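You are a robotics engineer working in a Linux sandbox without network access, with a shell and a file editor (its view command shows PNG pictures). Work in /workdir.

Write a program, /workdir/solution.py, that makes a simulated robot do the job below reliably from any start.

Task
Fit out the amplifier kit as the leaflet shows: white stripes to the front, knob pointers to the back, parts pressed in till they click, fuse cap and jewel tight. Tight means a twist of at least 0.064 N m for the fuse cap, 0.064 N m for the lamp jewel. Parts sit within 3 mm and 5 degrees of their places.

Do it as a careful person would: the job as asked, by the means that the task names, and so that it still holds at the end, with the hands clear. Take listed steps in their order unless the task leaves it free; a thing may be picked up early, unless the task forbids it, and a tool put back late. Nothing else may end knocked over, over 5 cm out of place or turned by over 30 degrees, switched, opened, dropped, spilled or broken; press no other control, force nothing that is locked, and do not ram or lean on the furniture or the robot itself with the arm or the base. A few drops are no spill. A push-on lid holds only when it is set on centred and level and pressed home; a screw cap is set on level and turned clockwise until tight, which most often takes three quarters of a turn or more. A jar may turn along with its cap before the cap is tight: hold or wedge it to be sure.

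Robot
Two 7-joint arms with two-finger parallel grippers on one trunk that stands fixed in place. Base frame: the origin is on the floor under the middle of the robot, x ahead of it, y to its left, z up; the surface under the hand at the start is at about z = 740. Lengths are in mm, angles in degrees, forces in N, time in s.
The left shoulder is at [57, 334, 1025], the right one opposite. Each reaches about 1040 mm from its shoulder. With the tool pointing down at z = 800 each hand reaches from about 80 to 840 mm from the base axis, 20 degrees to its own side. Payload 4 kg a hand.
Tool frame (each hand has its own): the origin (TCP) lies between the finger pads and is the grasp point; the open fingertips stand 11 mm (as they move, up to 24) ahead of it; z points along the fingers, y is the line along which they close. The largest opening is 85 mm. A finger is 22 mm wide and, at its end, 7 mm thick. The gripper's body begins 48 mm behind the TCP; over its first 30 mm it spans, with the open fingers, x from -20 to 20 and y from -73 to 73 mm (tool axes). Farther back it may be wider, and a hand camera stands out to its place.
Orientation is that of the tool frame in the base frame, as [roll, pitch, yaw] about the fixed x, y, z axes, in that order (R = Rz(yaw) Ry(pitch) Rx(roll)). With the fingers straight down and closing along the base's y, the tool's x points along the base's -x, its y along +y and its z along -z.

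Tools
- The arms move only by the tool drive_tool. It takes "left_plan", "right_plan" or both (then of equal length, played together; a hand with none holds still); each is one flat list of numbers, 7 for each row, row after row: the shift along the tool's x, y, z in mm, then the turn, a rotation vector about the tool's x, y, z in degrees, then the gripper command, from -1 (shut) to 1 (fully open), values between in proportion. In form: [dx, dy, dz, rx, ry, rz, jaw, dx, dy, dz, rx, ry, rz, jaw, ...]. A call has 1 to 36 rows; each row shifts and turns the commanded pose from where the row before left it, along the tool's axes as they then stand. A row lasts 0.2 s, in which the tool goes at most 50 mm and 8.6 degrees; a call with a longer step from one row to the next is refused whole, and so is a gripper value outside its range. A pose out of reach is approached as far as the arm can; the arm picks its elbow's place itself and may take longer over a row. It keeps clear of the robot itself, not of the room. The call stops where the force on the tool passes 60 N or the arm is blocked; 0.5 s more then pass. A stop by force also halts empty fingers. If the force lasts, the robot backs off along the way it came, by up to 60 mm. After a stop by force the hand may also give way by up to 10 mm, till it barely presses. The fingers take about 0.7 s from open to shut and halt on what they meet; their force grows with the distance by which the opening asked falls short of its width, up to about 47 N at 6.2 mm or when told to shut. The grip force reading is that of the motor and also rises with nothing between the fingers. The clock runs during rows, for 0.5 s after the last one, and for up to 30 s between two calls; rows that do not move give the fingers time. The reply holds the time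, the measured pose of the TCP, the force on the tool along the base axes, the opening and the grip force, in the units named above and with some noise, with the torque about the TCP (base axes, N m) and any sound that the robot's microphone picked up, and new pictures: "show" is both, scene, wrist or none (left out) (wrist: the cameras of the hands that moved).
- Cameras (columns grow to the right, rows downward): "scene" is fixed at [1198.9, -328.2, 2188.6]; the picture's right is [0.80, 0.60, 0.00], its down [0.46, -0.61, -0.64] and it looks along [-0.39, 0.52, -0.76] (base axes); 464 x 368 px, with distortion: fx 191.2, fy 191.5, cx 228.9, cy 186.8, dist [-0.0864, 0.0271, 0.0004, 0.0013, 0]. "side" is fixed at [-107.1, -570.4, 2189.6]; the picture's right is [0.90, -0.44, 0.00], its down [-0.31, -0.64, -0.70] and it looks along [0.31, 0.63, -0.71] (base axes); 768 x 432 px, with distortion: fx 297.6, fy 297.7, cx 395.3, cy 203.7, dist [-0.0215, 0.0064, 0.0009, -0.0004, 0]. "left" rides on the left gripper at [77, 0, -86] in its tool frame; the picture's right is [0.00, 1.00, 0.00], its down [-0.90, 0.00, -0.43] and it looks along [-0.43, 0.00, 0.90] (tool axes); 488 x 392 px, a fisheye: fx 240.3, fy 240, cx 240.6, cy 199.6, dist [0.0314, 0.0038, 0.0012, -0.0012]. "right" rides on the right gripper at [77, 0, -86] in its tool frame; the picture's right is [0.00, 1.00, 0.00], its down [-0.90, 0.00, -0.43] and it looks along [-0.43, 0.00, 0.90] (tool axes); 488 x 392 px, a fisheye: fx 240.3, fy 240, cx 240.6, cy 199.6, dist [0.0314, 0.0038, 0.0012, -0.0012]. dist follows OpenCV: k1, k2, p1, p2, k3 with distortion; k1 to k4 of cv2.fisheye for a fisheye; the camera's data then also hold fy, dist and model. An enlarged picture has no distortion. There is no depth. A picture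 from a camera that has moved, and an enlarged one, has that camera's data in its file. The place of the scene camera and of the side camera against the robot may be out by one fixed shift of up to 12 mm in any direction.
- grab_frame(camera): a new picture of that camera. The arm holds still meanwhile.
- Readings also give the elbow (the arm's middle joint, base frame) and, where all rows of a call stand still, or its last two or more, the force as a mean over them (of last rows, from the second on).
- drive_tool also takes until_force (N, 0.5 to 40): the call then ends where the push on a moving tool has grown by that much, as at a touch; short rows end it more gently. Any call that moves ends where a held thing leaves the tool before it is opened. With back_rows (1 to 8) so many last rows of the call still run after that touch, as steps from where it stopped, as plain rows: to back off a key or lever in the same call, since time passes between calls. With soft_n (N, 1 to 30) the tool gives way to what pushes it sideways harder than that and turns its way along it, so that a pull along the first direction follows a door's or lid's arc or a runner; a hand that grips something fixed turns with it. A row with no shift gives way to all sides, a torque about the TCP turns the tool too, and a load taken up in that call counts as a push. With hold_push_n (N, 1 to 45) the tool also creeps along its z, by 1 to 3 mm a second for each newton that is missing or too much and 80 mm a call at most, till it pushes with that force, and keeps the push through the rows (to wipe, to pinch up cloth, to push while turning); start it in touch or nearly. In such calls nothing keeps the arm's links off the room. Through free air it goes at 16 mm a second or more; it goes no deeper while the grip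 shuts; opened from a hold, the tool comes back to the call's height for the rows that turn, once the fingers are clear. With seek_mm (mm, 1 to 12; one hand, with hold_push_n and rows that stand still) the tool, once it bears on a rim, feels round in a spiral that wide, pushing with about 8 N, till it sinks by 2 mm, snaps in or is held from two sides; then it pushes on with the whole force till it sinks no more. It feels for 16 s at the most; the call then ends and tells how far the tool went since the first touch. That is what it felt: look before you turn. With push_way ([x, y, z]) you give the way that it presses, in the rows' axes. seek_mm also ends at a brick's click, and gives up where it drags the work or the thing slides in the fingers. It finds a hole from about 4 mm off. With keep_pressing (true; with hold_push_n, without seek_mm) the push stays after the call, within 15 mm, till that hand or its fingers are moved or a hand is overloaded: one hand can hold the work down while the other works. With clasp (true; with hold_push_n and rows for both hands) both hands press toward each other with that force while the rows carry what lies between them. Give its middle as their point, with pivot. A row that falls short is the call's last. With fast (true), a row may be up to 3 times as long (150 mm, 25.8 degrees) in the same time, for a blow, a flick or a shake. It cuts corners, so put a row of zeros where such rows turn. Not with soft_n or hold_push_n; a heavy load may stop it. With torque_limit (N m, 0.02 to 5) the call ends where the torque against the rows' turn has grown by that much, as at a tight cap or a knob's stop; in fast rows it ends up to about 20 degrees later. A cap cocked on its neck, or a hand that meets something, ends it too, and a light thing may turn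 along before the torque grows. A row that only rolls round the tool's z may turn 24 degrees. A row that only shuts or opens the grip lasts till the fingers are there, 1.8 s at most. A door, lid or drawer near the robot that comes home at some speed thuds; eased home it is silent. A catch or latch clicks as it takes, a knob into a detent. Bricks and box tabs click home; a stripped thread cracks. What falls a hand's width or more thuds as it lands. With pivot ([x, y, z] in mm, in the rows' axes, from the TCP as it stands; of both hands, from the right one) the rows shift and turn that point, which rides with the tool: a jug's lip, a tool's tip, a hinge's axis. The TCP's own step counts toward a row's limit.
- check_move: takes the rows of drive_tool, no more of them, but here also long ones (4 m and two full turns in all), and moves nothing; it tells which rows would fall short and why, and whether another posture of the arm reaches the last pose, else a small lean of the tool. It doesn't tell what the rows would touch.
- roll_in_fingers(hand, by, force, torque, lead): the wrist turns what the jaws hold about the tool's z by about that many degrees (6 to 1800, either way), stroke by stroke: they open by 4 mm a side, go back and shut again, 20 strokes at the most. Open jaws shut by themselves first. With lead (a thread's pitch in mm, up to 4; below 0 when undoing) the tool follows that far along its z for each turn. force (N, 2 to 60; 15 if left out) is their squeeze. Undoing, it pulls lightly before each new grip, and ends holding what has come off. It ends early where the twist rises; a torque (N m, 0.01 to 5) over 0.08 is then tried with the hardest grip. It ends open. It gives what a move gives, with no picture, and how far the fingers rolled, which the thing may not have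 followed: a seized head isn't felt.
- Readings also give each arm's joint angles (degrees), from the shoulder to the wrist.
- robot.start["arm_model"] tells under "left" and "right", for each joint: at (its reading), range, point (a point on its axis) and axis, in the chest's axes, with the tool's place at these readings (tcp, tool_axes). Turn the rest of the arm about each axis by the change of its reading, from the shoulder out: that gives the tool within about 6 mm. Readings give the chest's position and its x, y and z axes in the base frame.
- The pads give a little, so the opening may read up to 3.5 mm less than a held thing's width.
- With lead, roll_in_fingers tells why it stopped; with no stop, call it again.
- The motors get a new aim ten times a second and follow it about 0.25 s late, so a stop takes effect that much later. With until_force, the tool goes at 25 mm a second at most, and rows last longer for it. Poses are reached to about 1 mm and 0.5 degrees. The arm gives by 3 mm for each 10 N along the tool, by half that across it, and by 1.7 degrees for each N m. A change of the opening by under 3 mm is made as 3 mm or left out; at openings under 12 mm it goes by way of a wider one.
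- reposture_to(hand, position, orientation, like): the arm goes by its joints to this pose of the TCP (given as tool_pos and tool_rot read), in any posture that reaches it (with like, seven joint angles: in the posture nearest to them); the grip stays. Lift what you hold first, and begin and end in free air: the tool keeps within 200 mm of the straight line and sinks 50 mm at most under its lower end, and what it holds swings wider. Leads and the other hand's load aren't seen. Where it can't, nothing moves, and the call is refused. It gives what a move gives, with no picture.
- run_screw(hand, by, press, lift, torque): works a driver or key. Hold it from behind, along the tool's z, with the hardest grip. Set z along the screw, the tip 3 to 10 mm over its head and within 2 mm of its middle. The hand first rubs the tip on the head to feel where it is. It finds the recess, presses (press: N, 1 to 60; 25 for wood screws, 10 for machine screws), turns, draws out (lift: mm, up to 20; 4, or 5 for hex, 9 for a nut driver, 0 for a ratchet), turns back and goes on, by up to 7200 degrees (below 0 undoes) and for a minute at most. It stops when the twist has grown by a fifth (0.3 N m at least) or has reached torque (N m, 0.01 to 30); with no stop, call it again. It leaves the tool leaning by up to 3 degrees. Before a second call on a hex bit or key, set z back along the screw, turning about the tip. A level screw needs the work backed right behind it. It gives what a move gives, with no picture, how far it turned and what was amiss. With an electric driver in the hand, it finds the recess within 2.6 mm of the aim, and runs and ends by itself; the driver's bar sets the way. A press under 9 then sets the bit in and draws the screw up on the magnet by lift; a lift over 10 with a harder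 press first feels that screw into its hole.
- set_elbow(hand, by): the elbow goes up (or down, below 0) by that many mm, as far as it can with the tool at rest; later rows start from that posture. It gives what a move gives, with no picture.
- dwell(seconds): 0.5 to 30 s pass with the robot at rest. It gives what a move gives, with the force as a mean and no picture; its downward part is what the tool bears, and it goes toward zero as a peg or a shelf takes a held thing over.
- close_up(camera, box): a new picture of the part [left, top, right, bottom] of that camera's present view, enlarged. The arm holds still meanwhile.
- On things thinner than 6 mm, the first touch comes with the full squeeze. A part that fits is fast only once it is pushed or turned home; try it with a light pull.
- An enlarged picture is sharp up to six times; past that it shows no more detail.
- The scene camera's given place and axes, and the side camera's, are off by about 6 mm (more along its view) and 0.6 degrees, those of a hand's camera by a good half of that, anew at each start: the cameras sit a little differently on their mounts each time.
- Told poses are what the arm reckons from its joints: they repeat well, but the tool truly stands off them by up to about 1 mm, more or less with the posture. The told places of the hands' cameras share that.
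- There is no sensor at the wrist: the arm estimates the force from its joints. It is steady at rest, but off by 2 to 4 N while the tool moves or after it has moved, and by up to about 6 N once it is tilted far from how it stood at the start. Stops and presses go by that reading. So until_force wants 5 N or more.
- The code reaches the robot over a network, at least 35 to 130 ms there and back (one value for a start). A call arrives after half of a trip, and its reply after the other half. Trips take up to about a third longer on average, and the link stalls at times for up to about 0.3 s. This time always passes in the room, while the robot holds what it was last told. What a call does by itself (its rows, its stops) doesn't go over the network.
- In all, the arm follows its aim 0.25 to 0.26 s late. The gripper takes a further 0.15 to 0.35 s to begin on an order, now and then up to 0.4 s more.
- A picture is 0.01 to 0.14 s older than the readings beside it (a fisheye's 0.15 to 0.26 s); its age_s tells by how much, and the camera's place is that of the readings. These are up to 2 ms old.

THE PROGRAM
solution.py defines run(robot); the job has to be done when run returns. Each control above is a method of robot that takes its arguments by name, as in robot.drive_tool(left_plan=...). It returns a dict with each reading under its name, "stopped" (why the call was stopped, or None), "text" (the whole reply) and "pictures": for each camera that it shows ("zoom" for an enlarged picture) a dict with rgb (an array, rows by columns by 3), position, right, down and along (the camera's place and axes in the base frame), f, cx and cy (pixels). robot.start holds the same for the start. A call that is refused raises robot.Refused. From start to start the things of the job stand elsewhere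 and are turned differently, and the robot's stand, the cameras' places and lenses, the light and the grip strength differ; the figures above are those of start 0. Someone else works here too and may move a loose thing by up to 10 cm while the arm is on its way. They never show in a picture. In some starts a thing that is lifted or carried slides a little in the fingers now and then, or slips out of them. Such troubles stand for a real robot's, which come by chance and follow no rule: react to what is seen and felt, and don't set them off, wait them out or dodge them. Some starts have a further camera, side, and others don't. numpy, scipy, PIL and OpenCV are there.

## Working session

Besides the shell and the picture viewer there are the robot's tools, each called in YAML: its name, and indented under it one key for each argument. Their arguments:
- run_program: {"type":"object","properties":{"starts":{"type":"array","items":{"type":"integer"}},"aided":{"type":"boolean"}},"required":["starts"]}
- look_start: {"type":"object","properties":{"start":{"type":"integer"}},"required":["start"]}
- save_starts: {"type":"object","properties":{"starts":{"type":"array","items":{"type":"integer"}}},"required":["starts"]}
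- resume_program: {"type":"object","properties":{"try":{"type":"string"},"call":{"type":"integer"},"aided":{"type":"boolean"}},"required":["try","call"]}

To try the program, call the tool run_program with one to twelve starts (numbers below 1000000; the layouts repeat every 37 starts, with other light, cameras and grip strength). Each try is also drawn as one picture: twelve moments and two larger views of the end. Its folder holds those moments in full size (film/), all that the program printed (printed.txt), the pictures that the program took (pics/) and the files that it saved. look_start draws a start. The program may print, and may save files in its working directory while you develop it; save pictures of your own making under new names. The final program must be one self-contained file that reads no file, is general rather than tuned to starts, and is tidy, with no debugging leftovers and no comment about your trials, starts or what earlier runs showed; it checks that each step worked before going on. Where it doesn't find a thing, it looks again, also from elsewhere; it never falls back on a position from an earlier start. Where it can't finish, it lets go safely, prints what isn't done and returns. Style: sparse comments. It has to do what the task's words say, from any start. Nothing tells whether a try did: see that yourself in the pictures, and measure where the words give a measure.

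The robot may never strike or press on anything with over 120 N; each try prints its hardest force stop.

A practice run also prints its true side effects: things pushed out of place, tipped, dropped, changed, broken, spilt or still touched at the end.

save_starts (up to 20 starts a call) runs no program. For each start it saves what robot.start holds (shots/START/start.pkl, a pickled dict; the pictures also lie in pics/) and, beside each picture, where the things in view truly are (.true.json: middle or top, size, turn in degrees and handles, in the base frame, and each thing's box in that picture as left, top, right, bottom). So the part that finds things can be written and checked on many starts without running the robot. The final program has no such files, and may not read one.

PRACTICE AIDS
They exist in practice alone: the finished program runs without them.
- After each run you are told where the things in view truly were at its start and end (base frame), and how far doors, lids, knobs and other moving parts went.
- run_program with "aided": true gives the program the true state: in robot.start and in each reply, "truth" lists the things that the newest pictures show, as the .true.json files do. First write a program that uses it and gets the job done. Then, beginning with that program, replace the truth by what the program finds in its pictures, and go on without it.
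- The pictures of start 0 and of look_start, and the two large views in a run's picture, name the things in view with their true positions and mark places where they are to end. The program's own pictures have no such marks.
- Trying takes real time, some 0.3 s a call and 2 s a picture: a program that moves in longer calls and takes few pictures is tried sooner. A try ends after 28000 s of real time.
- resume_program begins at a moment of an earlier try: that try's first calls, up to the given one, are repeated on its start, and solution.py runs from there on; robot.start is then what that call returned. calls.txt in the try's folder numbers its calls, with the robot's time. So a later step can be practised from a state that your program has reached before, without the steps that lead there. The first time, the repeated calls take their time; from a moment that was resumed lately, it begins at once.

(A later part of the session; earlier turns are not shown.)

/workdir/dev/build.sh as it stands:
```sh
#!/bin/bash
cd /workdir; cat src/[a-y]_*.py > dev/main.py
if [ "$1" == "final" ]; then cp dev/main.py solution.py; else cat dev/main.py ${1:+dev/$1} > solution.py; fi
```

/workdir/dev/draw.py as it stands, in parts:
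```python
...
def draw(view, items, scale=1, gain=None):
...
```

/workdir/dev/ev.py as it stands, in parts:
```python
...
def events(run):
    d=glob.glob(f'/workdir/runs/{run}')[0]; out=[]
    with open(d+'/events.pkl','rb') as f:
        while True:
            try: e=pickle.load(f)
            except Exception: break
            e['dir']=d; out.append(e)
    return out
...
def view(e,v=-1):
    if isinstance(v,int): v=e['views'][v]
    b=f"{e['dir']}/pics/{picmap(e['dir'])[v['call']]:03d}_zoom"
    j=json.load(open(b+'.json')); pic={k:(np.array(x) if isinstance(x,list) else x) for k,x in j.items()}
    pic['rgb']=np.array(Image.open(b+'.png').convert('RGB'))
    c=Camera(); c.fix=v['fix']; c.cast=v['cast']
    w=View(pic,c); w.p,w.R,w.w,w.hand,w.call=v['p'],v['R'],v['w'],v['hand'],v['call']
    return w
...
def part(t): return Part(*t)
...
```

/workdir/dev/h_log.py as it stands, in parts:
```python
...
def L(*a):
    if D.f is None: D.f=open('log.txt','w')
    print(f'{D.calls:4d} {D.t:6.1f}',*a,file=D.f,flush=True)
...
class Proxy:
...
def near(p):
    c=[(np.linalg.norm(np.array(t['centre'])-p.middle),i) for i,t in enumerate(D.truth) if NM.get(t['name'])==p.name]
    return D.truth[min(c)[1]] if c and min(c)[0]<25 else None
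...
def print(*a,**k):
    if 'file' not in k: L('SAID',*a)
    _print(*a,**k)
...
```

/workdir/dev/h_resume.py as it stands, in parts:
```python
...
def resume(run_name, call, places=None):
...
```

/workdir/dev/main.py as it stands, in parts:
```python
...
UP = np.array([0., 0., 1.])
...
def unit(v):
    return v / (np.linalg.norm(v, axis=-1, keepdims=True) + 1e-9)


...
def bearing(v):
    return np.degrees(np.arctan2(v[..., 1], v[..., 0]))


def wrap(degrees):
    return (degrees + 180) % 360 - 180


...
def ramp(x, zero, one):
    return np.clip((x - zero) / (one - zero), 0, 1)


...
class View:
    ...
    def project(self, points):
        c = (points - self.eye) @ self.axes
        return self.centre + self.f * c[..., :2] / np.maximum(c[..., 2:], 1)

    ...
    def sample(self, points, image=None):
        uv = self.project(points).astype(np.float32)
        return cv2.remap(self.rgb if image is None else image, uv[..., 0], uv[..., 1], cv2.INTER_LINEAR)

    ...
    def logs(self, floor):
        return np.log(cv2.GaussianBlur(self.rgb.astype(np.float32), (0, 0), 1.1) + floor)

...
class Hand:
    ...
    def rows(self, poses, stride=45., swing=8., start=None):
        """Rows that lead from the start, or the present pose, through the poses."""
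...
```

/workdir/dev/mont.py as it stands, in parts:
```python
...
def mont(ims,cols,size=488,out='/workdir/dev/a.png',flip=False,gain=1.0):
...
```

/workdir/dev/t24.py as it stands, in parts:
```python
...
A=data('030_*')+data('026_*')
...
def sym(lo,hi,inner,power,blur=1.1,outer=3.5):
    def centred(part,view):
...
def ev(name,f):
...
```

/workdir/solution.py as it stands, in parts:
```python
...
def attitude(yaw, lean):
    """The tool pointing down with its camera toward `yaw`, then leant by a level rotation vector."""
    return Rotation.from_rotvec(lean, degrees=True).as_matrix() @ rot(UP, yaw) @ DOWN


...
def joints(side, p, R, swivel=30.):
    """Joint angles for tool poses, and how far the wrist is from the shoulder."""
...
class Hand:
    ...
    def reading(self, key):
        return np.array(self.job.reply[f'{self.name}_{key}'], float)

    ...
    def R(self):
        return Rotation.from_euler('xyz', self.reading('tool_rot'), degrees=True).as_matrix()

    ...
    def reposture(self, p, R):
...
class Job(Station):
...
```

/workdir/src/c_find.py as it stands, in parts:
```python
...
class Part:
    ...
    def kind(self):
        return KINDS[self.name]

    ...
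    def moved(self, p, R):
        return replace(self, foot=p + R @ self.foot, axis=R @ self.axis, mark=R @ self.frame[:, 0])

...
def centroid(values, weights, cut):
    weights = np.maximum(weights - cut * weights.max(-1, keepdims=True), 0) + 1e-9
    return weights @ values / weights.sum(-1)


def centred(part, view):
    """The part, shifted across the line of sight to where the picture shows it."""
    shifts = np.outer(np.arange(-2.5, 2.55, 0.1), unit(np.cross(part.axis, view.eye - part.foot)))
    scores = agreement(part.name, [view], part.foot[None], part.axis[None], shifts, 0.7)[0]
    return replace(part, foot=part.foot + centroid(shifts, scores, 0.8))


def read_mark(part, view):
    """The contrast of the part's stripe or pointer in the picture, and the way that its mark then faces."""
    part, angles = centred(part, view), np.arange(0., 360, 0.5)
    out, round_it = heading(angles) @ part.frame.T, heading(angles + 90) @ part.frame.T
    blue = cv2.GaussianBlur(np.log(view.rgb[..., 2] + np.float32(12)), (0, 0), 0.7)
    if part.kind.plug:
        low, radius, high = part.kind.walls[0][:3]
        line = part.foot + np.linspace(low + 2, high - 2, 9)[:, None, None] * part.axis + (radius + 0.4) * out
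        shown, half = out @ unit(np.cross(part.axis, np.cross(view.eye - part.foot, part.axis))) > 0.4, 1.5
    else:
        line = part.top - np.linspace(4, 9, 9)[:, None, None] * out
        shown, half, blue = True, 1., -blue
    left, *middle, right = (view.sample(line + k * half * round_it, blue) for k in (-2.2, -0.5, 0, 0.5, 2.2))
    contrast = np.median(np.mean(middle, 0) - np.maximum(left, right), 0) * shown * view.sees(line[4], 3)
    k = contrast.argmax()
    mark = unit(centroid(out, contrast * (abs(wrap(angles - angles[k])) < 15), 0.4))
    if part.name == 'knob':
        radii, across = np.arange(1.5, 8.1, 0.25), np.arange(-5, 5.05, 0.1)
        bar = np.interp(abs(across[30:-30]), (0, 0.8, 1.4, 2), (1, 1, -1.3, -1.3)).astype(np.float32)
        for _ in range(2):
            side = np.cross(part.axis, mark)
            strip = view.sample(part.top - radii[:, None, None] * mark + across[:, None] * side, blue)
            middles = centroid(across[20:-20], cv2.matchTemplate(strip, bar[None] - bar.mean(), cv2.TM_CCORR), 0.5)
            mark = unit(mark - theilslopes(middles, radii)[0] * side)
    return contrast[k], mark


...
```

```bash
cd /workdir/dev; cat > t25.py <<'E'
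from t24 import *
for a in ((-14,0,6,1),(-14,-4,6,1),(-14,0,6,0.7),(-14,-4,6,1,1.1,2),(-14,0,10,1,1.1,2),(-20,-4,10,1,1.1,2)): ev(str(a),sym(*a))
f=sym(-14,-4,6,1); rows=ev('x',f); ok=(rows[:,1]>0.28)&(abs(rows[:,2])<28)&np.array([a[2]=='hover' for a in A])
ims=[]
for k in np.argsort(-abs(rows[:,0])*ok)[:8]:
    d,c,tag,p,v,t=A[k]; print(d,c,tag,p.name,rows[k],t['tilt'],(p.middle-t['centre'])@v.R)
    q=f(p,v); im=draw(v,[(q.name,q.foot,q.axis)],2); u,w=(v.project(p.foot+25*UP)*2).astype(int); h=int(v.f*2*32/np.linalg.norm(v.eye-p.foot-25*UP))
    ims.append(im[max(w-h,0):w+h,max(u-h,0):u+h])
mont(ims,4,350)
E
python3 t25.py
```

```text
(-14, 0, 6, 1) | 0.6/1.3 2.1/7.4 0.8/2.4 1.2/3.6 | 1.1/3.7 0.5/1.0 24.1/123.0 0.8/2.7 | 0.4/0.6 0.4/1.0 0.5/1.4 0.4/0.9
(-14, -4, 6, 1) | 0.5/1.0 1.8/7.1 0.8/2.8 1.2/4.1 | 1.1/3.9 0.5/1.0 24.1/123.0 0.9/2.8 | 0.4/0.8 0.4/1.0 0.5/1.3 0.7/4.6
(-14, 0, 6, 0.7) | 0.9/3.1 1.5/5.3 0.9/2.0 0.9/2.0 | 1.8/5.0 0.5/1.1 24.2/123.2 0.8/2.5 | 0.4/0.7 0.4/0.8 0.5/1.1 0.5/2.5
(-14, -4, 6, 1, 1.1, 2) | 0.5/1.0 1.8/7.0 0.7/1.4 1.1/3.3 | 1.7/5.2 0.5/1.0 0.6/1.4 0.9/2.8 | 0.4/0.8 0.4/1.0 0.5/1.3 0.7/4.6
(-14, 0, 10, 1, 1.1, 2) | 0.5/1.2 2.1/7.4 0.7/1.3 1.2/3.7 | 0.9/2.9 0.5/1.1 24.3/123.7 0.8/2.6 | 0.3/0.6 0.4/1.0 0.4/1.0 0.4/1.0
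(-20, -4, 10, 1, 1.1, 2) | 0.4/0.8 1.7/6.7 0.6/1.3 1.0/3.2 | 0.6/1.4 0.6/1.9 0.5/1.4 0.9/2.4 | 0.4/0.6 0.4/0.8 0.4/0.8 0.5/2.1
x | 0.5/1.0 1.8/7.1 0.8/2.8 1.2/4.1 | 1.1/3.9 0.5/1.0 24.1/123.0 0.9/2.8 | 0.4/0.8 0.4/1.0 0.5/1.3 0.7/4.6
_start0 247 hover output [  7.07   1.08 -23.98] 0 [-0.93  0.46 -0.48]
start31 698 hover preamp [4.12 1.01 3.06] 0 [-0.57  0.73  0.1 ]
start22 620 hover preamp [2.91 1.14 9.36] 0 [-1.3   0.84 -0.34]
start25 389 hover capacitor [ -2.82   1.27 -10.32] 0 [-0.25  0.38 -0.44]
start30 257 hover output [  2.69   1.02 -24.77] 0 [-0.86  0.13  1.35]
_start7 610 hover preamp [-2.45  1.02  1.95] 1 [-0.41 -0.77 -0.99]
start30 366 hover output [  2.1    1.09 -24.96] 0 [-0.04  0.06 -0.45]
_start4 378 hover output [  1.92   1.11 -21.88] 0 [-0.12 -0.22  0.25]
```

View /workdir/dev/a.png

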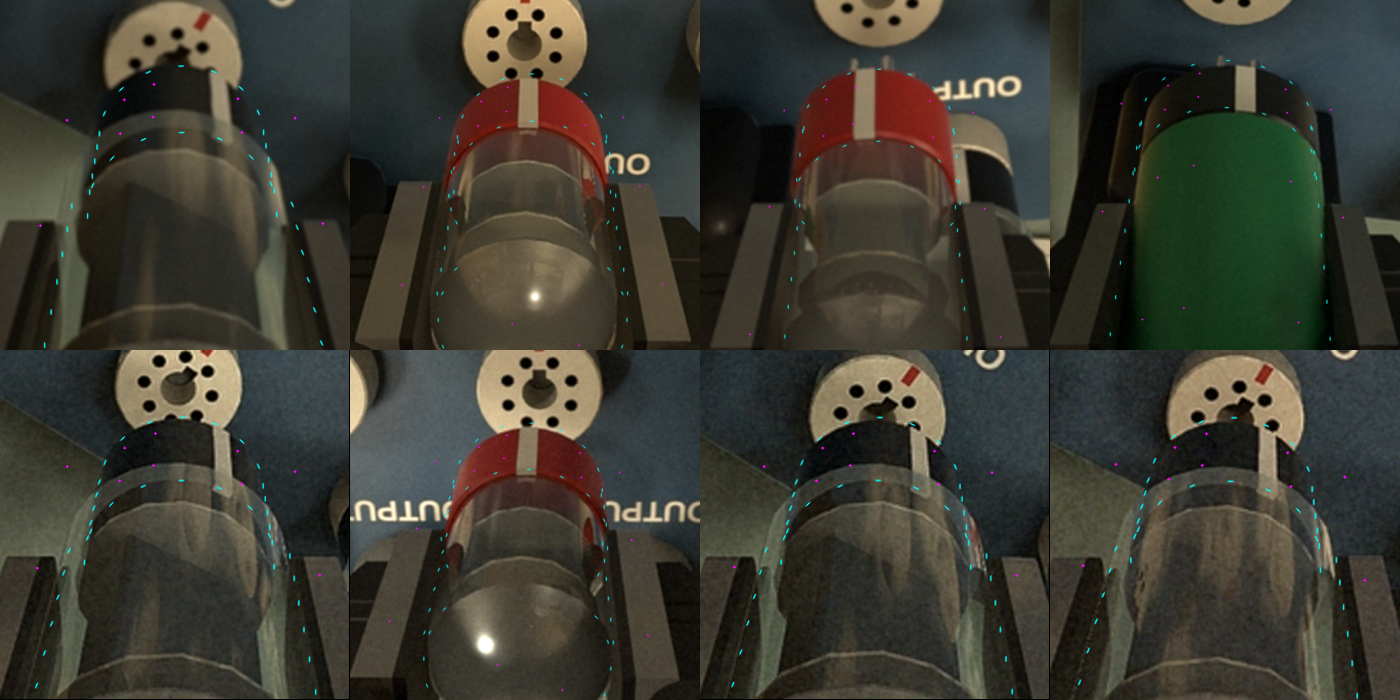

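```bash
cd /workdir; python3 - <<'E'
p='src/c_find.py'; s=open(p).read()
a=s.index("def centred(part, view):"); b=s.index("def read_mark")
s=s[:a]+'''def centred(part, view):
    """The plug, shifted across the line of sight till the edges of its base lie evenly on either side."""
    low, radius, high = part.kind.walls[0][:3]
    side, across = unit(np.cross(part.axis, view.eye - part.foot)), np.arange(-radius - 5, radius + 5.05, 0.1)
    strip = part.foot + np.arange(low - 20, high - 2, 0.5)[:, None, None] * part.axis + across[:, None] * side
    edges = np.linalg.norm(np.gradient(view.sample(strip, view.logs(12)), axis=1), axis=-1)
    edges = (edges * ramp(abs(across), radius - 12, radius - 10)).astype(np.float32)
    match = cv2.matchTemplate(np.pad(edges, ((0, 0), (60, 60))), edges[:, ::-1].copy(), cv2.TM_CCORR)[0]
    return replace(part, foot=part.foot + side * centroid(np.linspace(-3, 3, 121), match - match.min(), 0.7))


'''+s[b:]
s=s.replace("part, angles = centred(part, view), np.arange(0., 360, 0.5)","part, angles = centred(part, view) if part.kind.plug else part, np.arange(0., 360, 0.5)")
open(p,'w').write(s)
E
dev/build.sh h_log.py; cd dev; cat t16.py | head -30; cat > t26.py <<'E'
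from t24 import *
ev('new',old)
rows=[]
for d in sorted(glob.glob('/workdir/runs/030_*')+glob.glob('/workdir/runs/026_*')):
    for e in events(d.split('/')[-1]):
        if e['kind']=='hold' and e['held'][0]=='knob': v=view(e); p=part(e['held']).moved(v.p,v.R); ref=part(e['now']).moved(v.p,v.R)
        elif e['kind']=='mark' and e['part'][0]=='knob': v=view(e); p=ref=part(e['part'])
        else: continue
        t=near(e,p); con,m=main.read_mark(replace(p,mark=None),v)
        rows.append((con,wrap(bearing(m)-t['yaw']+90) if t else np.nan, wrap(bearing(m)-bearing(ref.mark)) if ref.mark is not None and '030' in d else np.nan))
r=np.array(rows); ok=r[:,0]>0.18; print(len(r),ok.sum(),np.nanmax(abs(r[ok]),0),np.nanstd(r[ok],0),np.sort(r[:,0])[:10])
E
python3 t26.py
```

```text
from ds import *
import collections
# knob pointer: chain of readings per knob (reach -> took -> hold -> hold -> put), with truth where there is one
for s in STARTS:
    row=''
    for e in events(f'026_start{s}'):
        k=e['kind']
        if k in('took','hold'): v=e['views'][-1]; p=part(e['held']).moved(v['p'],v['R'])
        elif k=='reach': p=part(e['part'])
        elif k=='put': p=part(e['goal'])
        else: continue
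        if p.name!='knob': continue
        v=view(e); c,m=read_mark(p,v); d,t=match(p,e['truth'])
        if k=='reach': print(s,row) if row else 0; row=''
        row+=f" {k[0]}:{c:.2f} tool {bearing(m@v.R):6.1f}" if k!='put' else f" put {c:.2f} {bearing(m):.1f}"
        if t is not None and d<8: row+=f"[{wrap(bearing(m)-t['yaw']+90):.1f}]"
    print(s,row)
new | 0.4/0.8 1.9/7.2 0.6/1.2 1.0/3.5 | 0.6/1.4 0.5/1.2 24.3/124.1 0.8/2.5 | 0.3/0.6 0.4/1.0 0.4/0.9 0.4/0.9
195 186 [ 1.29  2.37 12.85] [0.31 0.55 1.31] [-0.    0.01  0.01  0.01  0.03  0.03  0.03  0.03  0.04  0.18]
```

```bash
cd /workdir/dev; cat > t26.py <<'E'
from t23 import *
import main
ims=[]
for d in sorted(glob.glob('/workdir/runs/030_*')):
    for e in events(d.split('/')[-1]):
        if e['kind']=='hold' and e['held'][0]=='knob': v=view(e); p=part(e['held']).moved(v.p,v.R); ref=part(e['now']).moved(v.p,v.R)
        elif e['kind']=='mark' and e['part'][0]=='knob': v=view(e); p=ref=part(e['part'])
        else: continue
        t=near(e,p); con,m=main.read_mark(replace(p,mark=None),v)
        if ref.mark is None: continue
        dd=wrap(bearing(m)-bearing(ref.mark))
        if con<0.25 or abs(dd)>1.5:
            print(d[-7:],e['call'],e['kind'],round(con,2),round(dd,1),t and round(wrap(bearing(m)-t['yaw']+90),1))
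            ims.append(draw(v,[(p.name,p.foot,p.axis)],1))
mont(ims[:10],5,300)
E
python3 t26.py
```

```text
start22 1186 hold 0.01 -14.0 None
start31 1205 hold 0.24 -0.8 0.7
_start4 4570 hold 0.19 -0.0 None
_start6 2431 hold 0.18 -0.1 0.6
_start6 2437 hold 0.24 -0.6 -2.4
_start7 1397 hold 0.21 -12.8 None
```

View /workdir/dev/a.png

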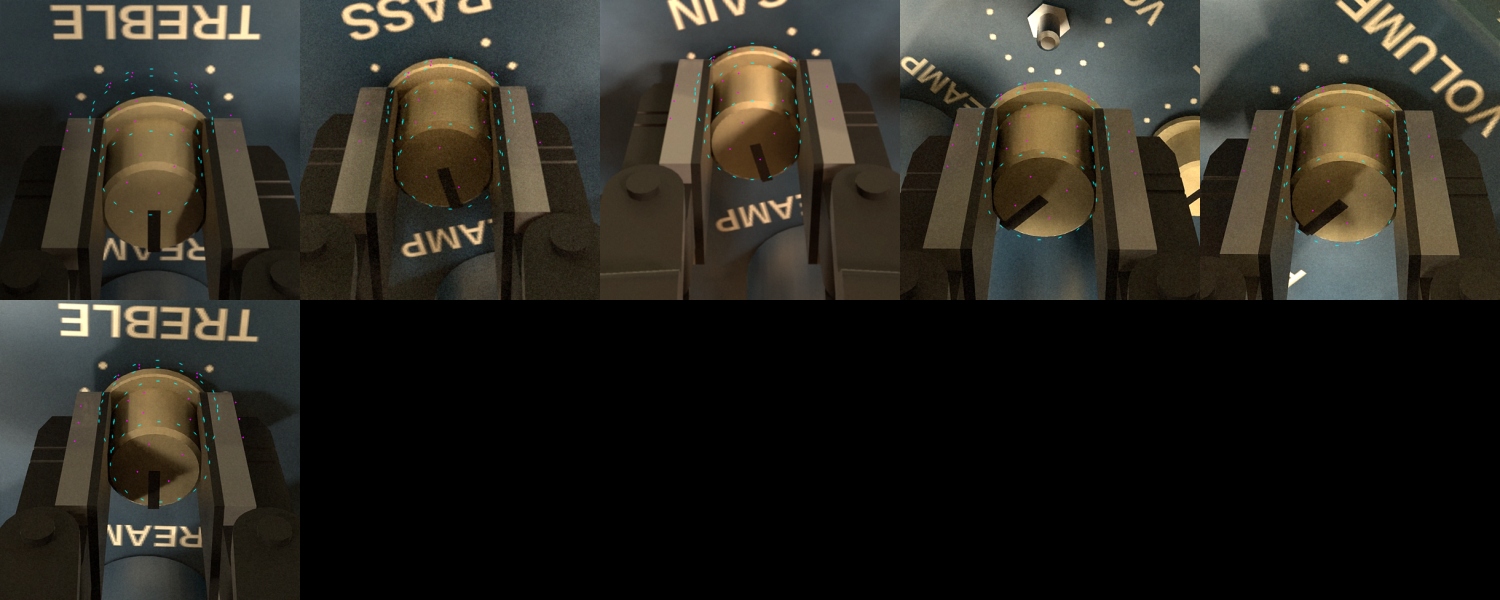

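```bash
cd /workdir
cat > dev/x_a.py <<'E'
_drive=Hand.drive
def drive(self,rows,still=0,**k):
    r=_drive(self,rows,still,**k); L('    d',len(rows),self.name,self.p,self.reading('tool_rot'),'F',self.reading('wrist_force'),'q',self.reading('joint angles'),self.job.reply['text'][-0:][:0],[l for l in self.job.reply['text'].split('\n') if 'short' in l or 'limit' in l]); return r
Hand.drive=drive
_settle=Hand.settle
def settle(self,p,R,*a): L('   settle',p,Rotation.from_matrix(R).as_euler('xyz',degrees=True),joints(self.side,p[None],R[None])); return _settle(self,p,R,*a)
Hand.settle=settle
def stop(st): raise SystemExit
Job.recover=stop
resume('030_start18',204,lambda p:p[0]=='rectifier')
E
dev/build.sh h_log.py; cat dev/h_resume.py dev/x_a.py >> solution.py; python3 -c "import solution"
```

```text
(no output)
```

resume_program:
  try: "030_start18"
  call: 204
  aided: true

```text
start 18: the program ran to its end; ended at 521 s after 120 calls; force stops 0; side effects: none; picture: runs/031_start18/film.png
truly, at the start (base frame, mm): amplifier chassis middle [579.0, 146.0, 799.0], turned 173.0 degrees; output valve middle [726.0, 481.0, 795.0], turned -70.0 degrees; output valve middle [726.0, 349.0, 795.0], turned -125.0 degrees; rectifier valve middle [726.0, 415.0, 797.0], turned -40.0 degrees; plug-in capacitor middle [660.0, 481.0, 782.0], turned -105.0 degrees; plug-in capacitor middle [660.0, 349.0, 782.0], turned -60.0 degrees; preamp valve middle [540.0, 351.0, 754.0], turned -10.0 degrees; preamp valve middle [539.0, 490.0, 754.0], turned -6.0 degrees; preamp valve middle [594.0, 415.0, 781.0], turned -50.0 degrees; preamp valve middle [594.0, 349.0, 781.0], turned -115.0 degrees; valve shield middle [720.0, -175.0, 786.0], turned -84.0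 degrees; valve shield middle [727.0, -241.0, 786.0], turned -84.0 degrees; valve shield middle [743.0, -315.0, 786.0], turned -4.0 degrees; valve shield middle [668.0, -313.0, 786.0], turned -84.0 degrees; control knob middle [656.0, -178.0, 755.0], turned -59.0 degrees; control knob middle [670.0, -219.0, 755.0], turned -124.0 degrees
truly, at the end (base frame, mm): amplifier chassis middle [579.0, 146.0, 799.0], turned 173.0 degrees; mains fuse middle [589.0, -189.0, 762.0], turned -84.0 degrees; output valve middle [726.0, 481.0, 795.0], turned -70.0 degrees; output valve middle [726.0, 349.0, 795.0], turned -125.0 degrees; rectifier valve middle [643.0, 73.0, 850.0], turned 180.0 degrees; plug-in capacitor middle [660.0, 481.0, 782.0], turned -105.0 degrees; plug-in capacitor middle [660.0, 349.0, 782.0], turned -60.0 degrees; preamp valve middle [540.0, 351.0, 754.0], turned -10.0 degrees; preamp valve middle [539.0, 490.0, 754.0], turned -6.0 degrees; preamp valve middle [594.0, 415.0, 781.0], turned -50.0 degrees; preamp valve middle [594.0, 349.0, 781.0], turned -115.0 degrees; valve shield middle [720.0, -175.0, 786.0], turned -84.0 degrees; valve shield middle [727.0, -241.0, 786.0], turned -84.0 degrees; valve shield middle [743.0, -315.0, 786.0], turned -4.0 degrees; valve shield middle [668.0, -313.0, 786.0], turned -84.0 degrees; control knob middle [656.0, -178.0, 755.0], turned -59.0 degrees
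Not done: the rectifier at -72, 64 mm on the chassis
```

```bash
cd /workdir; cut -c1-220 runs/031_start18/log.txt | grep -v "^ *[0-9]* *[0-9.]*     d" | head; grep -A12 FASTEN runs/031_start18/log.txt | cut -c1-220;  sed -n 1,12p runs/031_start18/log.txt | cut -c1-220
```

```text
 207    0.0 FASTEN ('rectifier', -72, 64) True
 209  346.7    settle [642.57  73.05 938.44] [180.    0.   99.3] (array([[  11.79,   53.92,  -35.73,   47.07,   28.26,   85.46, -136.49]]), array([675.38]))
 213  350.4   reach rectifier 0.58 moved [-0.1  0.3  0. ] err [-0.6  0.3 -0.2] tilt 0/0 dyaw -1
 213  350.4    settle [642.42  73.35 938.2 ] [180.    0.   99.3] (array([[  11.74,   53.89,  -35.75,   47.2 ,   28.26,   85.38, -136.51]]), array([675.06]))
 218  360.5   took w 42.0
 220  364.0    drive hold_=5 [642.9  74.9 868.4] F [-0.4  2.2  5. ] w 42.4  
 225  371.2  mark rectifier (-72, 64) 1 err [-0.4  0.  -0.2] tilt 0/0 dyaw -0 wanted -6.8
 225  371.2 FASTEN ('rectifier', -72, 64) True
 227  374.4    settle [642.57  73.05 938.44] [180.     0.    99.89] (array([[  11.79,   53.92,  -35.73,   47.07,   28.26,   85.46, -137.08]]), array([675.38]))
 231  378.2   reach rectifier 0.58 moved [ 0.2 -0.9  0. ] err [-0.3 -0.9 -0.2] tilt 0/0 dyaw -0
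 207    0.0 FASTEN ('rectifier', -72, 64) True
 209  346.7     d 7 left [642.1  72.7 938. ] [179.9  -0.3  99.2] F [-0.7 -0.1  0.2] q [  22.    50.9   -5.    47.2    4.1   82.1 -125. ]  []
 209  346.7    settle [642.57  73.05 938.44] [180.    0.   99.3] (array([[  11.79,   53.92,  -35.73,   47.07,   28.26,   85.46, -136.49]]), array([675.38]))
 210  348.0     d 1 left [642.5  74.  938.1] [-179.9    0.2   99.2] F [-0.4 -1.1  0. ] q [  21.6   50.8   -5.2   47.4    3.8   82.  -124.6]  []
 211  349.2     d 1 left [642.9  72.4 939.1] [179.9  -0.2  99.2] F [-0.5  0.  -0.5] q [  22.1   51.    -4.9   46.7    4.1   82.4 -124.9]  []
 212  350.4     d 1 left [642.   72.7 938.2] [179.9  -0.2  99.2] F [-0.5  0.1 -0.5] q [  22.1   50.9   -4.9   47.2    4.1   82.1 -124.9]  []
 213  350.4   reach rectifier 0.58 moved [-0.1  0.3  0. ] err [-0.6  0.3 -0.2] tilt 0/0 dyaw -1
 213  350.4    settle [642.42  73.35 938.2 ] [180.    0.   99.3] (array([[  11.74,   53.89,  -35.75,   47.2 ,   28.26,   85.38, -136.51]]), array([675.06]))
 214  351.9     d 1 left [642.3  73.5 938.1] [-179.9    0.2   99.7] F [-0.6 -0.3 -0.6] q [  21.7   50.8   -5.    47.4    3.7   81.9 -125.1]  []
 215  353.1     d 1 left [643.4  73.3 938.3] [-179.9    0.2   99.2] F [-0.6  0.4 -0.5] q [  21.7   51.    -5.1   47.     3.8   82.1 -124.6]  []
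 216  354.4     d 1 left [642.5  73.5 938.3] [179.9  -0.2  99.2] F [-0.1  0.3 -0.1] q [  22.    50.8   -4.9   47.3    4.1   82.1 -124.9]  []
 217  358.4     d 3 left [641.9  73.5 868.1] [179.9  -0.2  99.2] F [ 0.8 -0.4  0.6] q [  21.3   53.7   -6.1   54.6    5.4   72.  -125.9]  []
 218  360.5     d 0 left [642.6  74.  868.3] [180.    0.1  99.1] F [ 4.1 -0.8  0. ] q [  21.    53.6   -6.3   54.8    5.2   71.8 -125.6]  []
--
 225  371.2 FASTEN ('rectifier', -72, 64) True
 227  374.4     d 9 left [642.   73.  938.3] [179.8   0.4 100.1] F [-0.1  0.1  0.2] q [  21.5   50.5   -5.8   48.     4.4   81.3 -125.9]  []
 227  374.4    settle [642.57  73.05 938.44] [180.     0.    99.89] (array([[  11.79,   53.92,  -35.73,   47.07,   28.26,   85.46, -137.08]]), array([675.38]))
 228  375.7     d 1 left [643.4  73.3 938.2] [-180.    -0.3   99.6] F [-0.7  0.6  0.1] q [  21.7   51.3   -5.7   46.5    4.7   82.6 -125.5]  []
 229  376.9     d 1 left [642.4  72.7 938.4] [-179.7    0.1  100.1] F [ 0.1  0.7 -0.1] q [  21.5   51.    -5.8   46.9    4.3   82.4 -125.8]  []
 230  378.2     d 1 left [642.3  73.6 938.7] [179.9  -0.1  99.6] F [ 0.1  0.1 -1. ] q [  21.6   50.8   -5.7   47.3    4.6   82.  -125.5]  []
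 231  378.2   reach rectifier 0.58 moved [ 0.2 -0.9  0. ] err [-0.3 -0.9 -0.2] tilt 0/0 dyaw -0
 231  378.2    settle [642.72  72.15 938.7 ] [180.     0.    99.89] (array([[  11.93,   53.99,  -35.69,   46.84,   28.25,   85.58, -137.09]]), array([675.95]))
 232  379.6     d 1 left [643.2  72.  938.5] [179.9  -0.1 100.1] F [ 0.   1.  -1.6] q [  21.8   51.    -5.6   46.9    4.5   82.2 -126.1]  []
 233  380.8     d 1 left [643.2  72.1 938.6] [179.9  -0.1 100.1] F [-0.1  0.8 -1.6] q [  21.8   51.    -5.6   46.9    4.5   82.2 -126.1]  []
 234  382.1     d 1 left [642.1  71.8 939.6] [-179.9    0.4   99.6] F [ 0.6  0.4 -1.2] q [  21.5   50.8   -5.9   47.2    4.2   82.1 -125.4]  []
 235  386.2     d 3 left [642.4  72.3 867.7] [-179.9    0.   100. ] F [0.5 0.4 0.5] q [  21.7   53.7   -4.9   54.5    4.1   72.  -126. ]  []
 236  388.3     d 0 left [643.1  72.5 868. ] [-180.    0.  100.] F [0.7 0.3 0.3] q [  21.7   53.7   -4.9   54.4    4.1   72.  -126. ]  []
--
 243  398.3 FASTEN ('rectifier', -72, 64) True
 245  401.1     d 7 left [642.4  73.2 938.3] [-180.     0.2  100. ] F [-0.3  0.1 -0.8] q [  22.4   50.7   -3.4   47.4    2.5   81.9 -124.9]  []
 246  401.1   reach rectifier 0.59 moved [0.1 0.5 0. ] err [-0.3  0.5 -0.2] tilt 0/0 dyaw -0
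 246  401.1    settle [642.72  73.5  938.3 ] [180.     0.    99.77] (array([[  11.74,   53.92,  -35.74,   47.1 ,   28.26,   85.43, -136.93]]), array([675.3]))
 247  402.6     d 1 left [642.7  73.8 938.6] [179.8  -0.3  99.5] F [-0.2 -0.8 -1.5] q [  22.6   50.7   -3.3   47.3    2.9   82.  -124.6]  []
 248  403.8     d 1 left [642.2  73.  938.7] [-180.     0.2  100. ] F [-0.3 -0.2 -1.4] q [  22.4   50.7   -3.4   47.4    2.5   81.9 -124.9]  []
 249  405.1     d 1 left [643.3  73.6 937.5] [-180.     0.2  100. ] F [-0.5 -0.5 -1.4] q [  22.3   50.9   -3.4   47.2    2.5   81.9 -124.8]  []
 250  409.1     d 3 left [642.2  73.3 868.3] [179.8  -0.3  99.5] F [0.4 0.  0.5] q [  21.9   53.6   -4.7   54.7    4.4   71.9 -125.6]  []
 251  411.2     d 0 left [642.7  73.7 868.8] [179.8  -0.3  99.5] F [0.2 0.2 0. ] q [  21.9   53.6   -4.7   54.6    4.3   72.  -125.5]  []
 251  411.2   took w 42.0
 252  412.4     d 1 left [642.6  74.4 868.6] [179.8  -0.3  95.5] F [-0.7 -0.8 -0.4] q [  21.5   53.6   -5.5   54.6    5.    71.9 -121.8]  []
 253  414.9    drive hold_=5 [642.6  74.4 868.6] F [-2.4  0.1  5.4] w 42.4  
 253  414.9     d 0 left [642.6  74.4 868.6] [179.8  -0.2  95.2] F [-2.4  0.1  5.4] q [  21.5   53.6   -5.5   54.6    4.9   71.9 -121.5]  []
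--
 261  425.9 FASTEN ('rectifier', -72, 64) True
 263  429.8     d 12 left [642.6  73.  938.4] [-179.8    0.3   99.8] F [ 0.9 -0.5 -1.3] q [  22.4   50.8   -3.    47.3    2.    82.  -124.4]  []
 264  429.8   reach rectifier 0.64 moved [ 0.1 -0.8  0. ] err [-0.3 -0.7 -0.2] tilt 0/0 dyaw -0
 264  429.8    settle [642.72  72.3  938.4 ] [180.     0.    99.78] (array([[  11.9 ,   53.99,  -35.7 ,   46.91,   28.26,   85.53, -136.98]]), array([675.79]))
 265  431.2     d 1 left [643.2  72.5 937.6] [-180.    -0.1   99.8] F [ 0.9 -0.1 -1.5] q [  22.8   51.    -2.8   46.9    2.3   82.2 -124.6]  []
 266  432.5     d 1 left [643.1  72.3 938.7] [179.9  -0.1  99.8] F [ 0.7 -0.3 -1.9] q [  22.8   50.9   -2.8   46.8    2.3   82.3 -124.6]  []
 267  433.7     d 1 left [642.5  72.4 938.2] [-180.    -0.1   99.8] F [ 0.8 -0.4 -1.9] q [  22.8   50.8   -2.8   47.1    2.3   82.1 -124.6]  []
 268  437.7     d 3 left [642.5  72.2 868.3] [179.9  -0.1  99.8] F [0.6 0.4 0.2] q [  21.9   53.7   -4.8   54.4    4.2   72.1 -125.8]  []
 269  439.9     d 0 left [643.3  72.1 868.7] [179.8   0.2  99.8] F [ 3.1 -0.4  0.4] q [  21.7   53.5   -4.9   54.7    4.    71.6 -125.7]  []
 269  439.9   took w 42.0
 270  441.1     d 1 left [642.8  72.8 868.8] [180.    0.1  95.6] F [-1.2  0.1  0.8] q [  21.4   53.7   -5.7   54.4    4.7   72.  -121.7]  []
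 271  443.3    drive hold_=5 [642.8  72.7 868.8] F [-1.3  1.8  4.8] w 42.4  
 271  443.3     d 0 left [642.8  72.7 868.8] [-180.     0.2   95.4] F [-1.3  1.8  4.8] q [  21.4   53.7   -5.7   54.4    4.7   72.  -121.6]  []
--
 279  453.6 FASTEN ('rectifier', -72, 64) True
 281  456.6     d 8 left [642.6  72.7 938.9] [179.8  -0.1  99.6] F [ 0.   0.1 -0.9] q [  22.6   50.6   -3.2   47.4    2.7   81.8 -124.6]  []
 281  456.6    settle [642.57  73.05 938.44] [180.     0.    99.78] (array([[  11.79,   53.92,  -35.73,   47.07,   28.26,   85.46, -136.97]]), array([675.38]))
 282  457.8     d 1 left [642.5  72.8 938.7] [179.8  -0.1  99.6] F [-0.1  0.  -0.7] q [  22.6   50.7   -3.2   47.4    2.7   81.8 -124.6]  []
 283  459.0     d 1 left [643.   73.5 937.6] [-179.8   -0.3  100.1] F [ 0.4 -0.4 -0.3] q [  22.6   51.2   -3.1   46.6    2.5   82.7 -124.9]  []
 284  460.3     d 1 left [642.3  73.1 938.7] [-180.     0.4   99.6] F [ 0.5 -0.3 -0.6] q [  22.3   50.6   -3.4   47.6    2.3   81.7 -124.4]  []
 285  460.3   reach rectifier 0.59 moved [0.  0.6 0. ] err [-0.4  0.6 -0.2] tilt 0/0 dyaw -0
 285  460.3    settle [642.57  73.65 938.7 ] [180.     0.    99.78] (array([[  11.72,   53.87,  -35.75,   47.13,   28.25,   85.46, -136.94]]), array([675.24]))
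 286  461.7     d 1 left [642.7  73.6 938.7] [179.8  -0.1 100.1] F [ 0.5 -0.5 -0.9] q [  22.6   50.6   -3.1   47.5    2.6   81.8 -125. ]  []
 287  462.9     d 1 left [642.8  73.6 938.7] [-179.8   -0.3   99.6] F [ 0.4 -0.1 -1.1] q [  22.5   51.1   -3.2   46.5    2.6   82.8 -124.5]  []
 288  464.1     d 1 left [642.7  73.7 938.7] [-180.     0.4   99.6] F [ 0.7  0.1 -1. ] q [  22.2   50.6   -3.4   47.6    2.3   81.7 -124.3]  []
 289  468.2     d 3 left [641.9  73.5 868.5] [179.9   0.1 100. ] F [ 0.  -0.2  0.4] q [  21.9   53.4   -4.3   55.     3.6   71.6 -125.6]  []
 290  470.4     d 0 left [642.6  73.7 869. ] [179.9   0.  100. ] F [ 2.4 -0.5  1.5] q [  21.9   53.4   -4.2   54.8    3.6   71.7 -125.6]  []
--
 300  484.9 FASTEN ('rectifier', -72, 64) True
 302  487.9     d 8 left [642.4  73.6 938.3] [-179.9   -0.2   99.6] F [-0.4 -0.5  0. ] q [  22.1   51.    -4.5   46.9    3.6   82.4 -125. ]  []
 302  487.9    settle [642.57  73.05 938.44] [180.     0.    99.81] (array([[  11.79,   53.92,  -35.73,   47.07,   28.26,   85.46, -137.  ]]), array([675.38]))
 303  489.2     d 1 left [642.7  72.2 938.7] [-179.8    0.1   99.8] F [-0.5 -0.6 -0.4] q [  22.    51.    -4.6   46.7    3.4   82.4 -125.2]  []
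 304  490.4     d 1 left [643.1  73.3 938.7] [-179.8    0.1   99.9] F [-0.8 -0.8 -0.6] q [  21.9   51.    -4.6   46.7    3.4   82.4 -125.1]  []
 305  491.6     d 1 left [642.1  73.5 937.7] [179.5  -0.1  99.8] F [-0.6 -1.7 -0.1] q [  22.2   50.4   -4.4   48.2    3.7   81.2 -125.4]  []
 306  491.6   reach rectifier 0.59 moved [0.  0.5 0. ] err [-0.4  0.5 -0.2] tilt 0/0 dyaw -0
 306  491.6    settle [642.57  73.5  937.7 ] [180.     0.    99.81] (array([[  11.71,   53.91,  -35.75,   47.23,   28.28,   85.32, -137.01]]), array([674.97]))
 307  493.1     d 1 left [643.   73.3 937.9] [-179.8    0.1   99.8] F [-0.3 -0.6 -0.6] q [  21.9   51.    -4.6   46.9    3.4   82.3 -125.1]  []
 308  494.3     d 1 left [642.3  73.4 937.9] [-179.8    0.1   99.8] F [ 0.2 -0.4 -0.7] q [  21.9   50.8   -4.6   47.3    3.3   82.1 -125.1]  []
 309  495.6     d 1 left [642.2  73.3 937.8] [-180.    -0.3   99.8] F [-0.1 -0.5 -0.8] q [  22.2   50.9   -4.3   47.2    3.7   82.2 -125.3]  []
 310  499.6     d 3 left [643.1  73.6 867.8] [179.8   0.3  99.8] F [-0.3  0.8 -0.1] q [  21.9   53.4   -3.9   55.1    3.2   71.2 -125.1]  []
 311  501.6     d 0 left [642.7  73.5 868.3] [179.8   0.3  99.8] F [-0.4  0.4 -0.6] q [  21.9   53.3   -3.9   55.1    3.1   71.3 -125.1]  []
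 207    0.0 FASTEN ('rectifier', -72, 64) True
 209  346.7     d 7 left [642.1  72.7 938. ] [179.9  -0.3  99.2] F [-0.7 -0.1  0.2] q [  22.    50.9   -5.    47.2    4.1   82.1 -125. ]  []
 209  346.7    settle [642.57  73.05 938.44] [180.    0.   99.3] (array([[  11.79,   53.92,  -35.73,   47.07,   28.26,   85.46, -136.49]]), array([675.38]))
 210  348.0     d 1 left [642.5  74.  938.1] [-179.9    0.2   99.2] F [-0.4 -1.1  0. ] q [  21.6   50.8   -5.2   47.4    3.8   82.  -124.6]  []
 211  349.2     d 1 left [642.9  72.4 939.1] [179.9  -0.2  99.2] F [-0.5  0.  -0.5] q [  22.1   51.    -4.9   46.7    4.1   82.4 -124.9]  []
 212  350.4     d 1 left [642.   72.7 938.2] [179.9  -0.2  99.2] F [-0.5  0.1 -0.5] q [  22.1   50.9   -4.9   47.2    4.1   82.1 -124.9]  []
 213  350.4   reach rectifier 0.58 moved [-0.1  0.3  0. ] err [-0.6  0.3 -0.2] tilt 0/0 dyaw -1
 213  350.4    settle [642.42  73.35 938.2 ] [180.    0.   99.3] (array([[  11.74,   53.89,  -35.75,   47.2 ,   28.26,   85.38, -136.51]]), array([675.06]))
 214  351.9     d 1 left [642.3  73.5 938.1] [-179.9    0.2   99.7] F [-0.6 -0.3 -0.6] q [  21.7   50.8   -5.    47.4    3.7   81.9 -125.1]  []
 215  353.1     d 1 left [643.4  73.3 938.3] [-179.9    0.2   99.2] F [-0.6  0.4 -0.5] q [  21.7   51.    -5.1   47.     3.8   82.1 -124.6]  []
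 216  354.4     d 1 left [642.5  73.5 938.3] [179.9  -0.2  99.2] F [-0.1  0.3 -0.1] q [  22.    50.8   -4.9   47.3    4.1   82.1 -124.9]  []
 217  358.4     d 3 left [641.9  73.5 868.1] [179.9  -0.2  99.2] F [ 0.8 -0.4  0.6] q [  21.3   53.7   -6.1   54.6    5.4   72.  -125.9]  []
```

```bash
cd /workdir; python3 - <<'E'
import numpy as np, glob
for d in sorted(glob.glob('runs/030_*')):
    L=[l.split() for l in open(d+'/calls.txt')]; t=np.array([float(l[1]) for l in L]); n=[l[3] for l in L]; dt=np.diff(t,prepend=0)
    # drive calls between a close_up and the long descent
    runs=[]; k=0
    for i in range(len(L)):
        if n[i]=='drive_tool' and dt[i]<1.65: k+=1
        else:
            if k: runs.append(k)
            k=0
    print(d[-7:],len(L),np.bincount(runs,minlength=5)[1:7])
E
```

```text
start18 2418 [ 85  14 272  24   5   2]
start22 1233 [ 60  18 121   7   2   3]
start25 1143 [ 35   4 120   8   5   4]
start30 1200 [ 54  10 122   8   1   2]
start31 1304 [ 61  24 131   4   3   0]
_start4 4812 [ 77  31 585  42   4   1]
_start6 2455 [ 65  29 247  25   8   4]
_start7 1495 [ 45  20 140   8  10   1]
```

```bash
cd /workdir; cat > dev/x_a.py <<'E'
def run(robot):
    job=Job(Proxy(robot)); h=job.hands[0]; cmd=[h.p,h.R]; rng=np.random.default_rng(1)
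    def to(p,R,stride=45,still=2,tag='',**k):
        h.drive(h.rows([(p,R)],stride,start=tuple(cmd)),still,**k); cmd[:]=p,R
        L(tag,'err',h.p-p,Rotation.from_matrix(h.R@R.T).as_rotvec(degrees=True))
    for k in range(4):
        p=np.array([600.,150,1000])+rng.normal(size=3)*30; R=attitude(120+rng.normal()*15,rng.normal(size=3)*[5,5,0])
        to(p,R,tag='long'); to(p,R,still=4,tag='wait')
        if k<2:
            for d in (0.2,0.4,0.7,1.2,2,-1,-0.5): p=p+[d,0,0]; to(p,R,tag=f'x{d}')
        else:
            to(p-30*UP,R,tag='down 30'); to(p-60*UP,R,tag='down slow',until_force=8);to(p-65*UP,R,2.5,tag='down 5',until_force=8)
E
dev/build.sh h_log.py; cat dev/x_a.py >> solution.py
```

```text
(no output)
```

run_program:
  starts: [18]
  aided: true

```text
start 18: the program ran to its end; ended at 43 s after 28 calls; force stops 0; side effects: none; picture: runs/032_start18/film.png
truly, at the start (base frame, mm): amplifier chassis middle [579.0, 146.0, 799.0], turned 173.0 degrees; output valve middle [726.0, 481.0, 795.0], turned -70.0 degrees; output valve middle [726.0, 349.0, 795.0], turned -125.0 degrees; rectifier valve middle [726.0, 415.0, 797.0], turned -40.0 degrees; plug-in capacitor middle [660.0, 481.0, 782.0], turned -105.0 degrees; plug-in capacitor middle [660.0, 349.0, 782.0], turned -60.0 degrees; preamp valve middle [540.0, 351.0, 754.0], turned -10.0 degrees; preamp valve middle [539.0, 490.0, 754.0], turned -6.0 degrees; preamp valve middle [594.0, 415.0, 781.0], turned -50.0 degrees; preamp valve middle [594.0, 349.0, 781.0], turned -115.0 degrees; valve shield middle [720.0, -175.0, 786.0], turned -84.0 degrees; valve shield middle [727.0, -241.0, 786.0], turned -84.0 degrees; valve shield middle [743.0, -315.0, 786.0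], turned -4.0 degrees; valve shield middle [668.0, -313.0, 786.0], turned -84.0 degrees; control knob middle [656.0, -178.0, 755.0], turned -59.0 degrees; control knob middle [670.0, -219.0, 755.0], turned -124.0 degrees
truly, at the end (base frame, mm): amplifier chassis middle [579.0, 146.0, 799.0], turned 173.0 degrees; output valve middle [726.0, 481.0, 795.0], turned -70.0 degrees; output valve middle [726.0, 349.0, 795.0], turned -125.0 degrees; rectifier valve middle [726.0, 415.0, 797.0], turned -40.0 degrees; plug-in capacitor middle [660.0, 481.0, 782.0], turned -105.0 degrees; plug-in capacitor middle [660.0, 349.0, 782.0], turned -60.0 degrees; preamp valve middle [540.0, 351.0, 754.0], turned -10.0 degrees; preamp valve middle [539.0, 490.0, 754.0], turned -6.0 degrees; preamp valve middle [594.0, 415.0, 781.0], turned -50.0 degrees; preamp valve middle [594.0, 349.0, 781.0], turned -115.0 degrees; valve shield middle [720.0, -175.0, 786.0], turned -84.0 degrees; valve shield middle [727.0, -241.0, 786.0], turned -84.0 degrees; valve shield middle [743.0, -315.0, 786.0], turned -4.0 degrees; valve shield middle [668.0, -313.0, 786.0], turned -84.0 degrees; control knob middle [656.0, -178.0, 755.0], turned -59.0 degrees; control knob middle [670.0, -219.0, 755.0], turned -124.0 degrees
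```

```bash
cd /workdir; cut -c12- runs/032_start18/log.txt
```

```text
 long err [-57.77   4.95  32.29] [-0.82 -1.61 23.72]
 wait err [-57.87   5.05  32.69] [-0.82 -1.61 23.72]
 x0.2 err [-58.07   5.15  32.59] [-0.82 -1.61 23.72]
 x0.4 err [-58.47   5.15  32.69] [-0.82 -1.61 23.72]
 x0.7 err [-59.17   5.05  32.69] [-0.82 -1.61 23.72]
 x1.2 err [-58.97   5.95  32.49] [-0.81 -1.62 24.22]
 x2 err [-59.77   6.35  32.59] [-0.81 -1.62 24.22]
 x-1 err [-58.77   6.35  32.69] [-0.81 -1.62 24.22]
 x-0.5 err [-58.27   6.35  32.69] [-0.81 -1.62 24.22]
 long err [-52.53   8.56  33.18] [-0.6  -1.42 23.75]
 wait err [-52.53   8.66  33.28] [-0.6  -1.42 23.75]
 x0.2 err [-52.73   8.66  33.28] [-0.6  -1.42 23.75]
 x0.4 err [-53.13   8.66  33.28] [-0.6  -1.42 23.75]
 x0.7 err [-53.53   9.46  33.08] [-0.6  -1.42 23.75]
 x1.2 err [-53.43  10.36  33.38] [-0.6  -1.42 23.75]
 x2 err [-53.23  10.46  33.38] [-0.6  -1.42 23.75]
 x-1 err [-53.63   9.96  33.48] [-0.6  -1.42 23.75]
 x-0.5 err [-53.13   9.86  33.38] [-0.6  -1.42 23.75]
 long err [-53.24  -5.17  32.61] [-0.5  -1.69 24.05]
 wait err [-53.04  -5.17  32.61] [-0.5  -1.69 24.15]
 down 30 err [-51.74  -4.77  32.31] [-0.82 -1.44 24.12]
 down slow err [-51.14  -5.07  32.41] [-0.82 -1.44 24.12]
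 down 5 err [-51.14  -5.37  32.61] [-0.82 -1.44 24.12]
 long err [-63.63  -8.92  12.4 ] [-0.24 -0.59 31.57]
 wait err [-63.63  -8.92  12.4 ] [-0.14 -0.58 31.57]
 down 30 err [-63.63  -9.22  12.5 ] [-0.14 -0.58 31.67]
 down slow err [-62.93  -9.02  12.6 ] [-0.14 -0.58 31.67]
 down 5 err [-63.03  -9.62  12.2 ] [-0.14 -0.58 31.57]
```

```bash
cd /workdir; cat > dev/x_a.py <<'E'
def run(robot):
    job=Job(Proxy(robot)); h=job.hands[0]; rng=np.random.default_rng(1)
    h.reposture(np.array([600.,150,1050]),attitude(60,np.zeros(3))); h.drive([],3); cmd=[h.p,h.R]; E={}
    def to(p,R,stride=45,still=2,tag='',**k):
        h.drive(h.rows([(p,R)],stride,start=tuple(cmd)),still,**k); cmd[:]=p,R
        E.setdefault(tag,[]).append(np.r_[h.p-p,Rotation.from_matrix(h.R@R.T).as_rotvec(degrees=True)])
    for k in range(10):
        p=np.array([580.,150,1020])+rng.normal(size=3)*30; R=attitude(60+rng.normal()*15,rng.normal(size=3)*[5,5,0])
        to(p,R,tag='long'); to(p,R,still=6,tag='wait')
        p=p+rng.normal(size=3)*[1,1,0]; to(p,R,tag='small')
        to(p-30*UP,R,tag='down 30'); to(p-60*UP,R,tag='down slow',until_force=8);to(p-70*UP,R,2.5,tag='down 10',until_force=8)
        p=p-70*UP
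        for a in (3,2,1): 
            h.drive([np.r_[a,a,a,0,0,0],np.r_[-a,-a,-a,0,0,0]*2,np.r_[a,a,a,0,0,0]],0)
        to(p,R,tag='dither')
    for t,e in E.items(): L(t,'mean',np.mean(e,0),'sd',np.std(e,0))
    L(np.array(E['down slow'])[:,:3].T)
E
dev/build.sh h_log.py; cat dev/x_a.py >> solution.py
```

```text
(no output)
```

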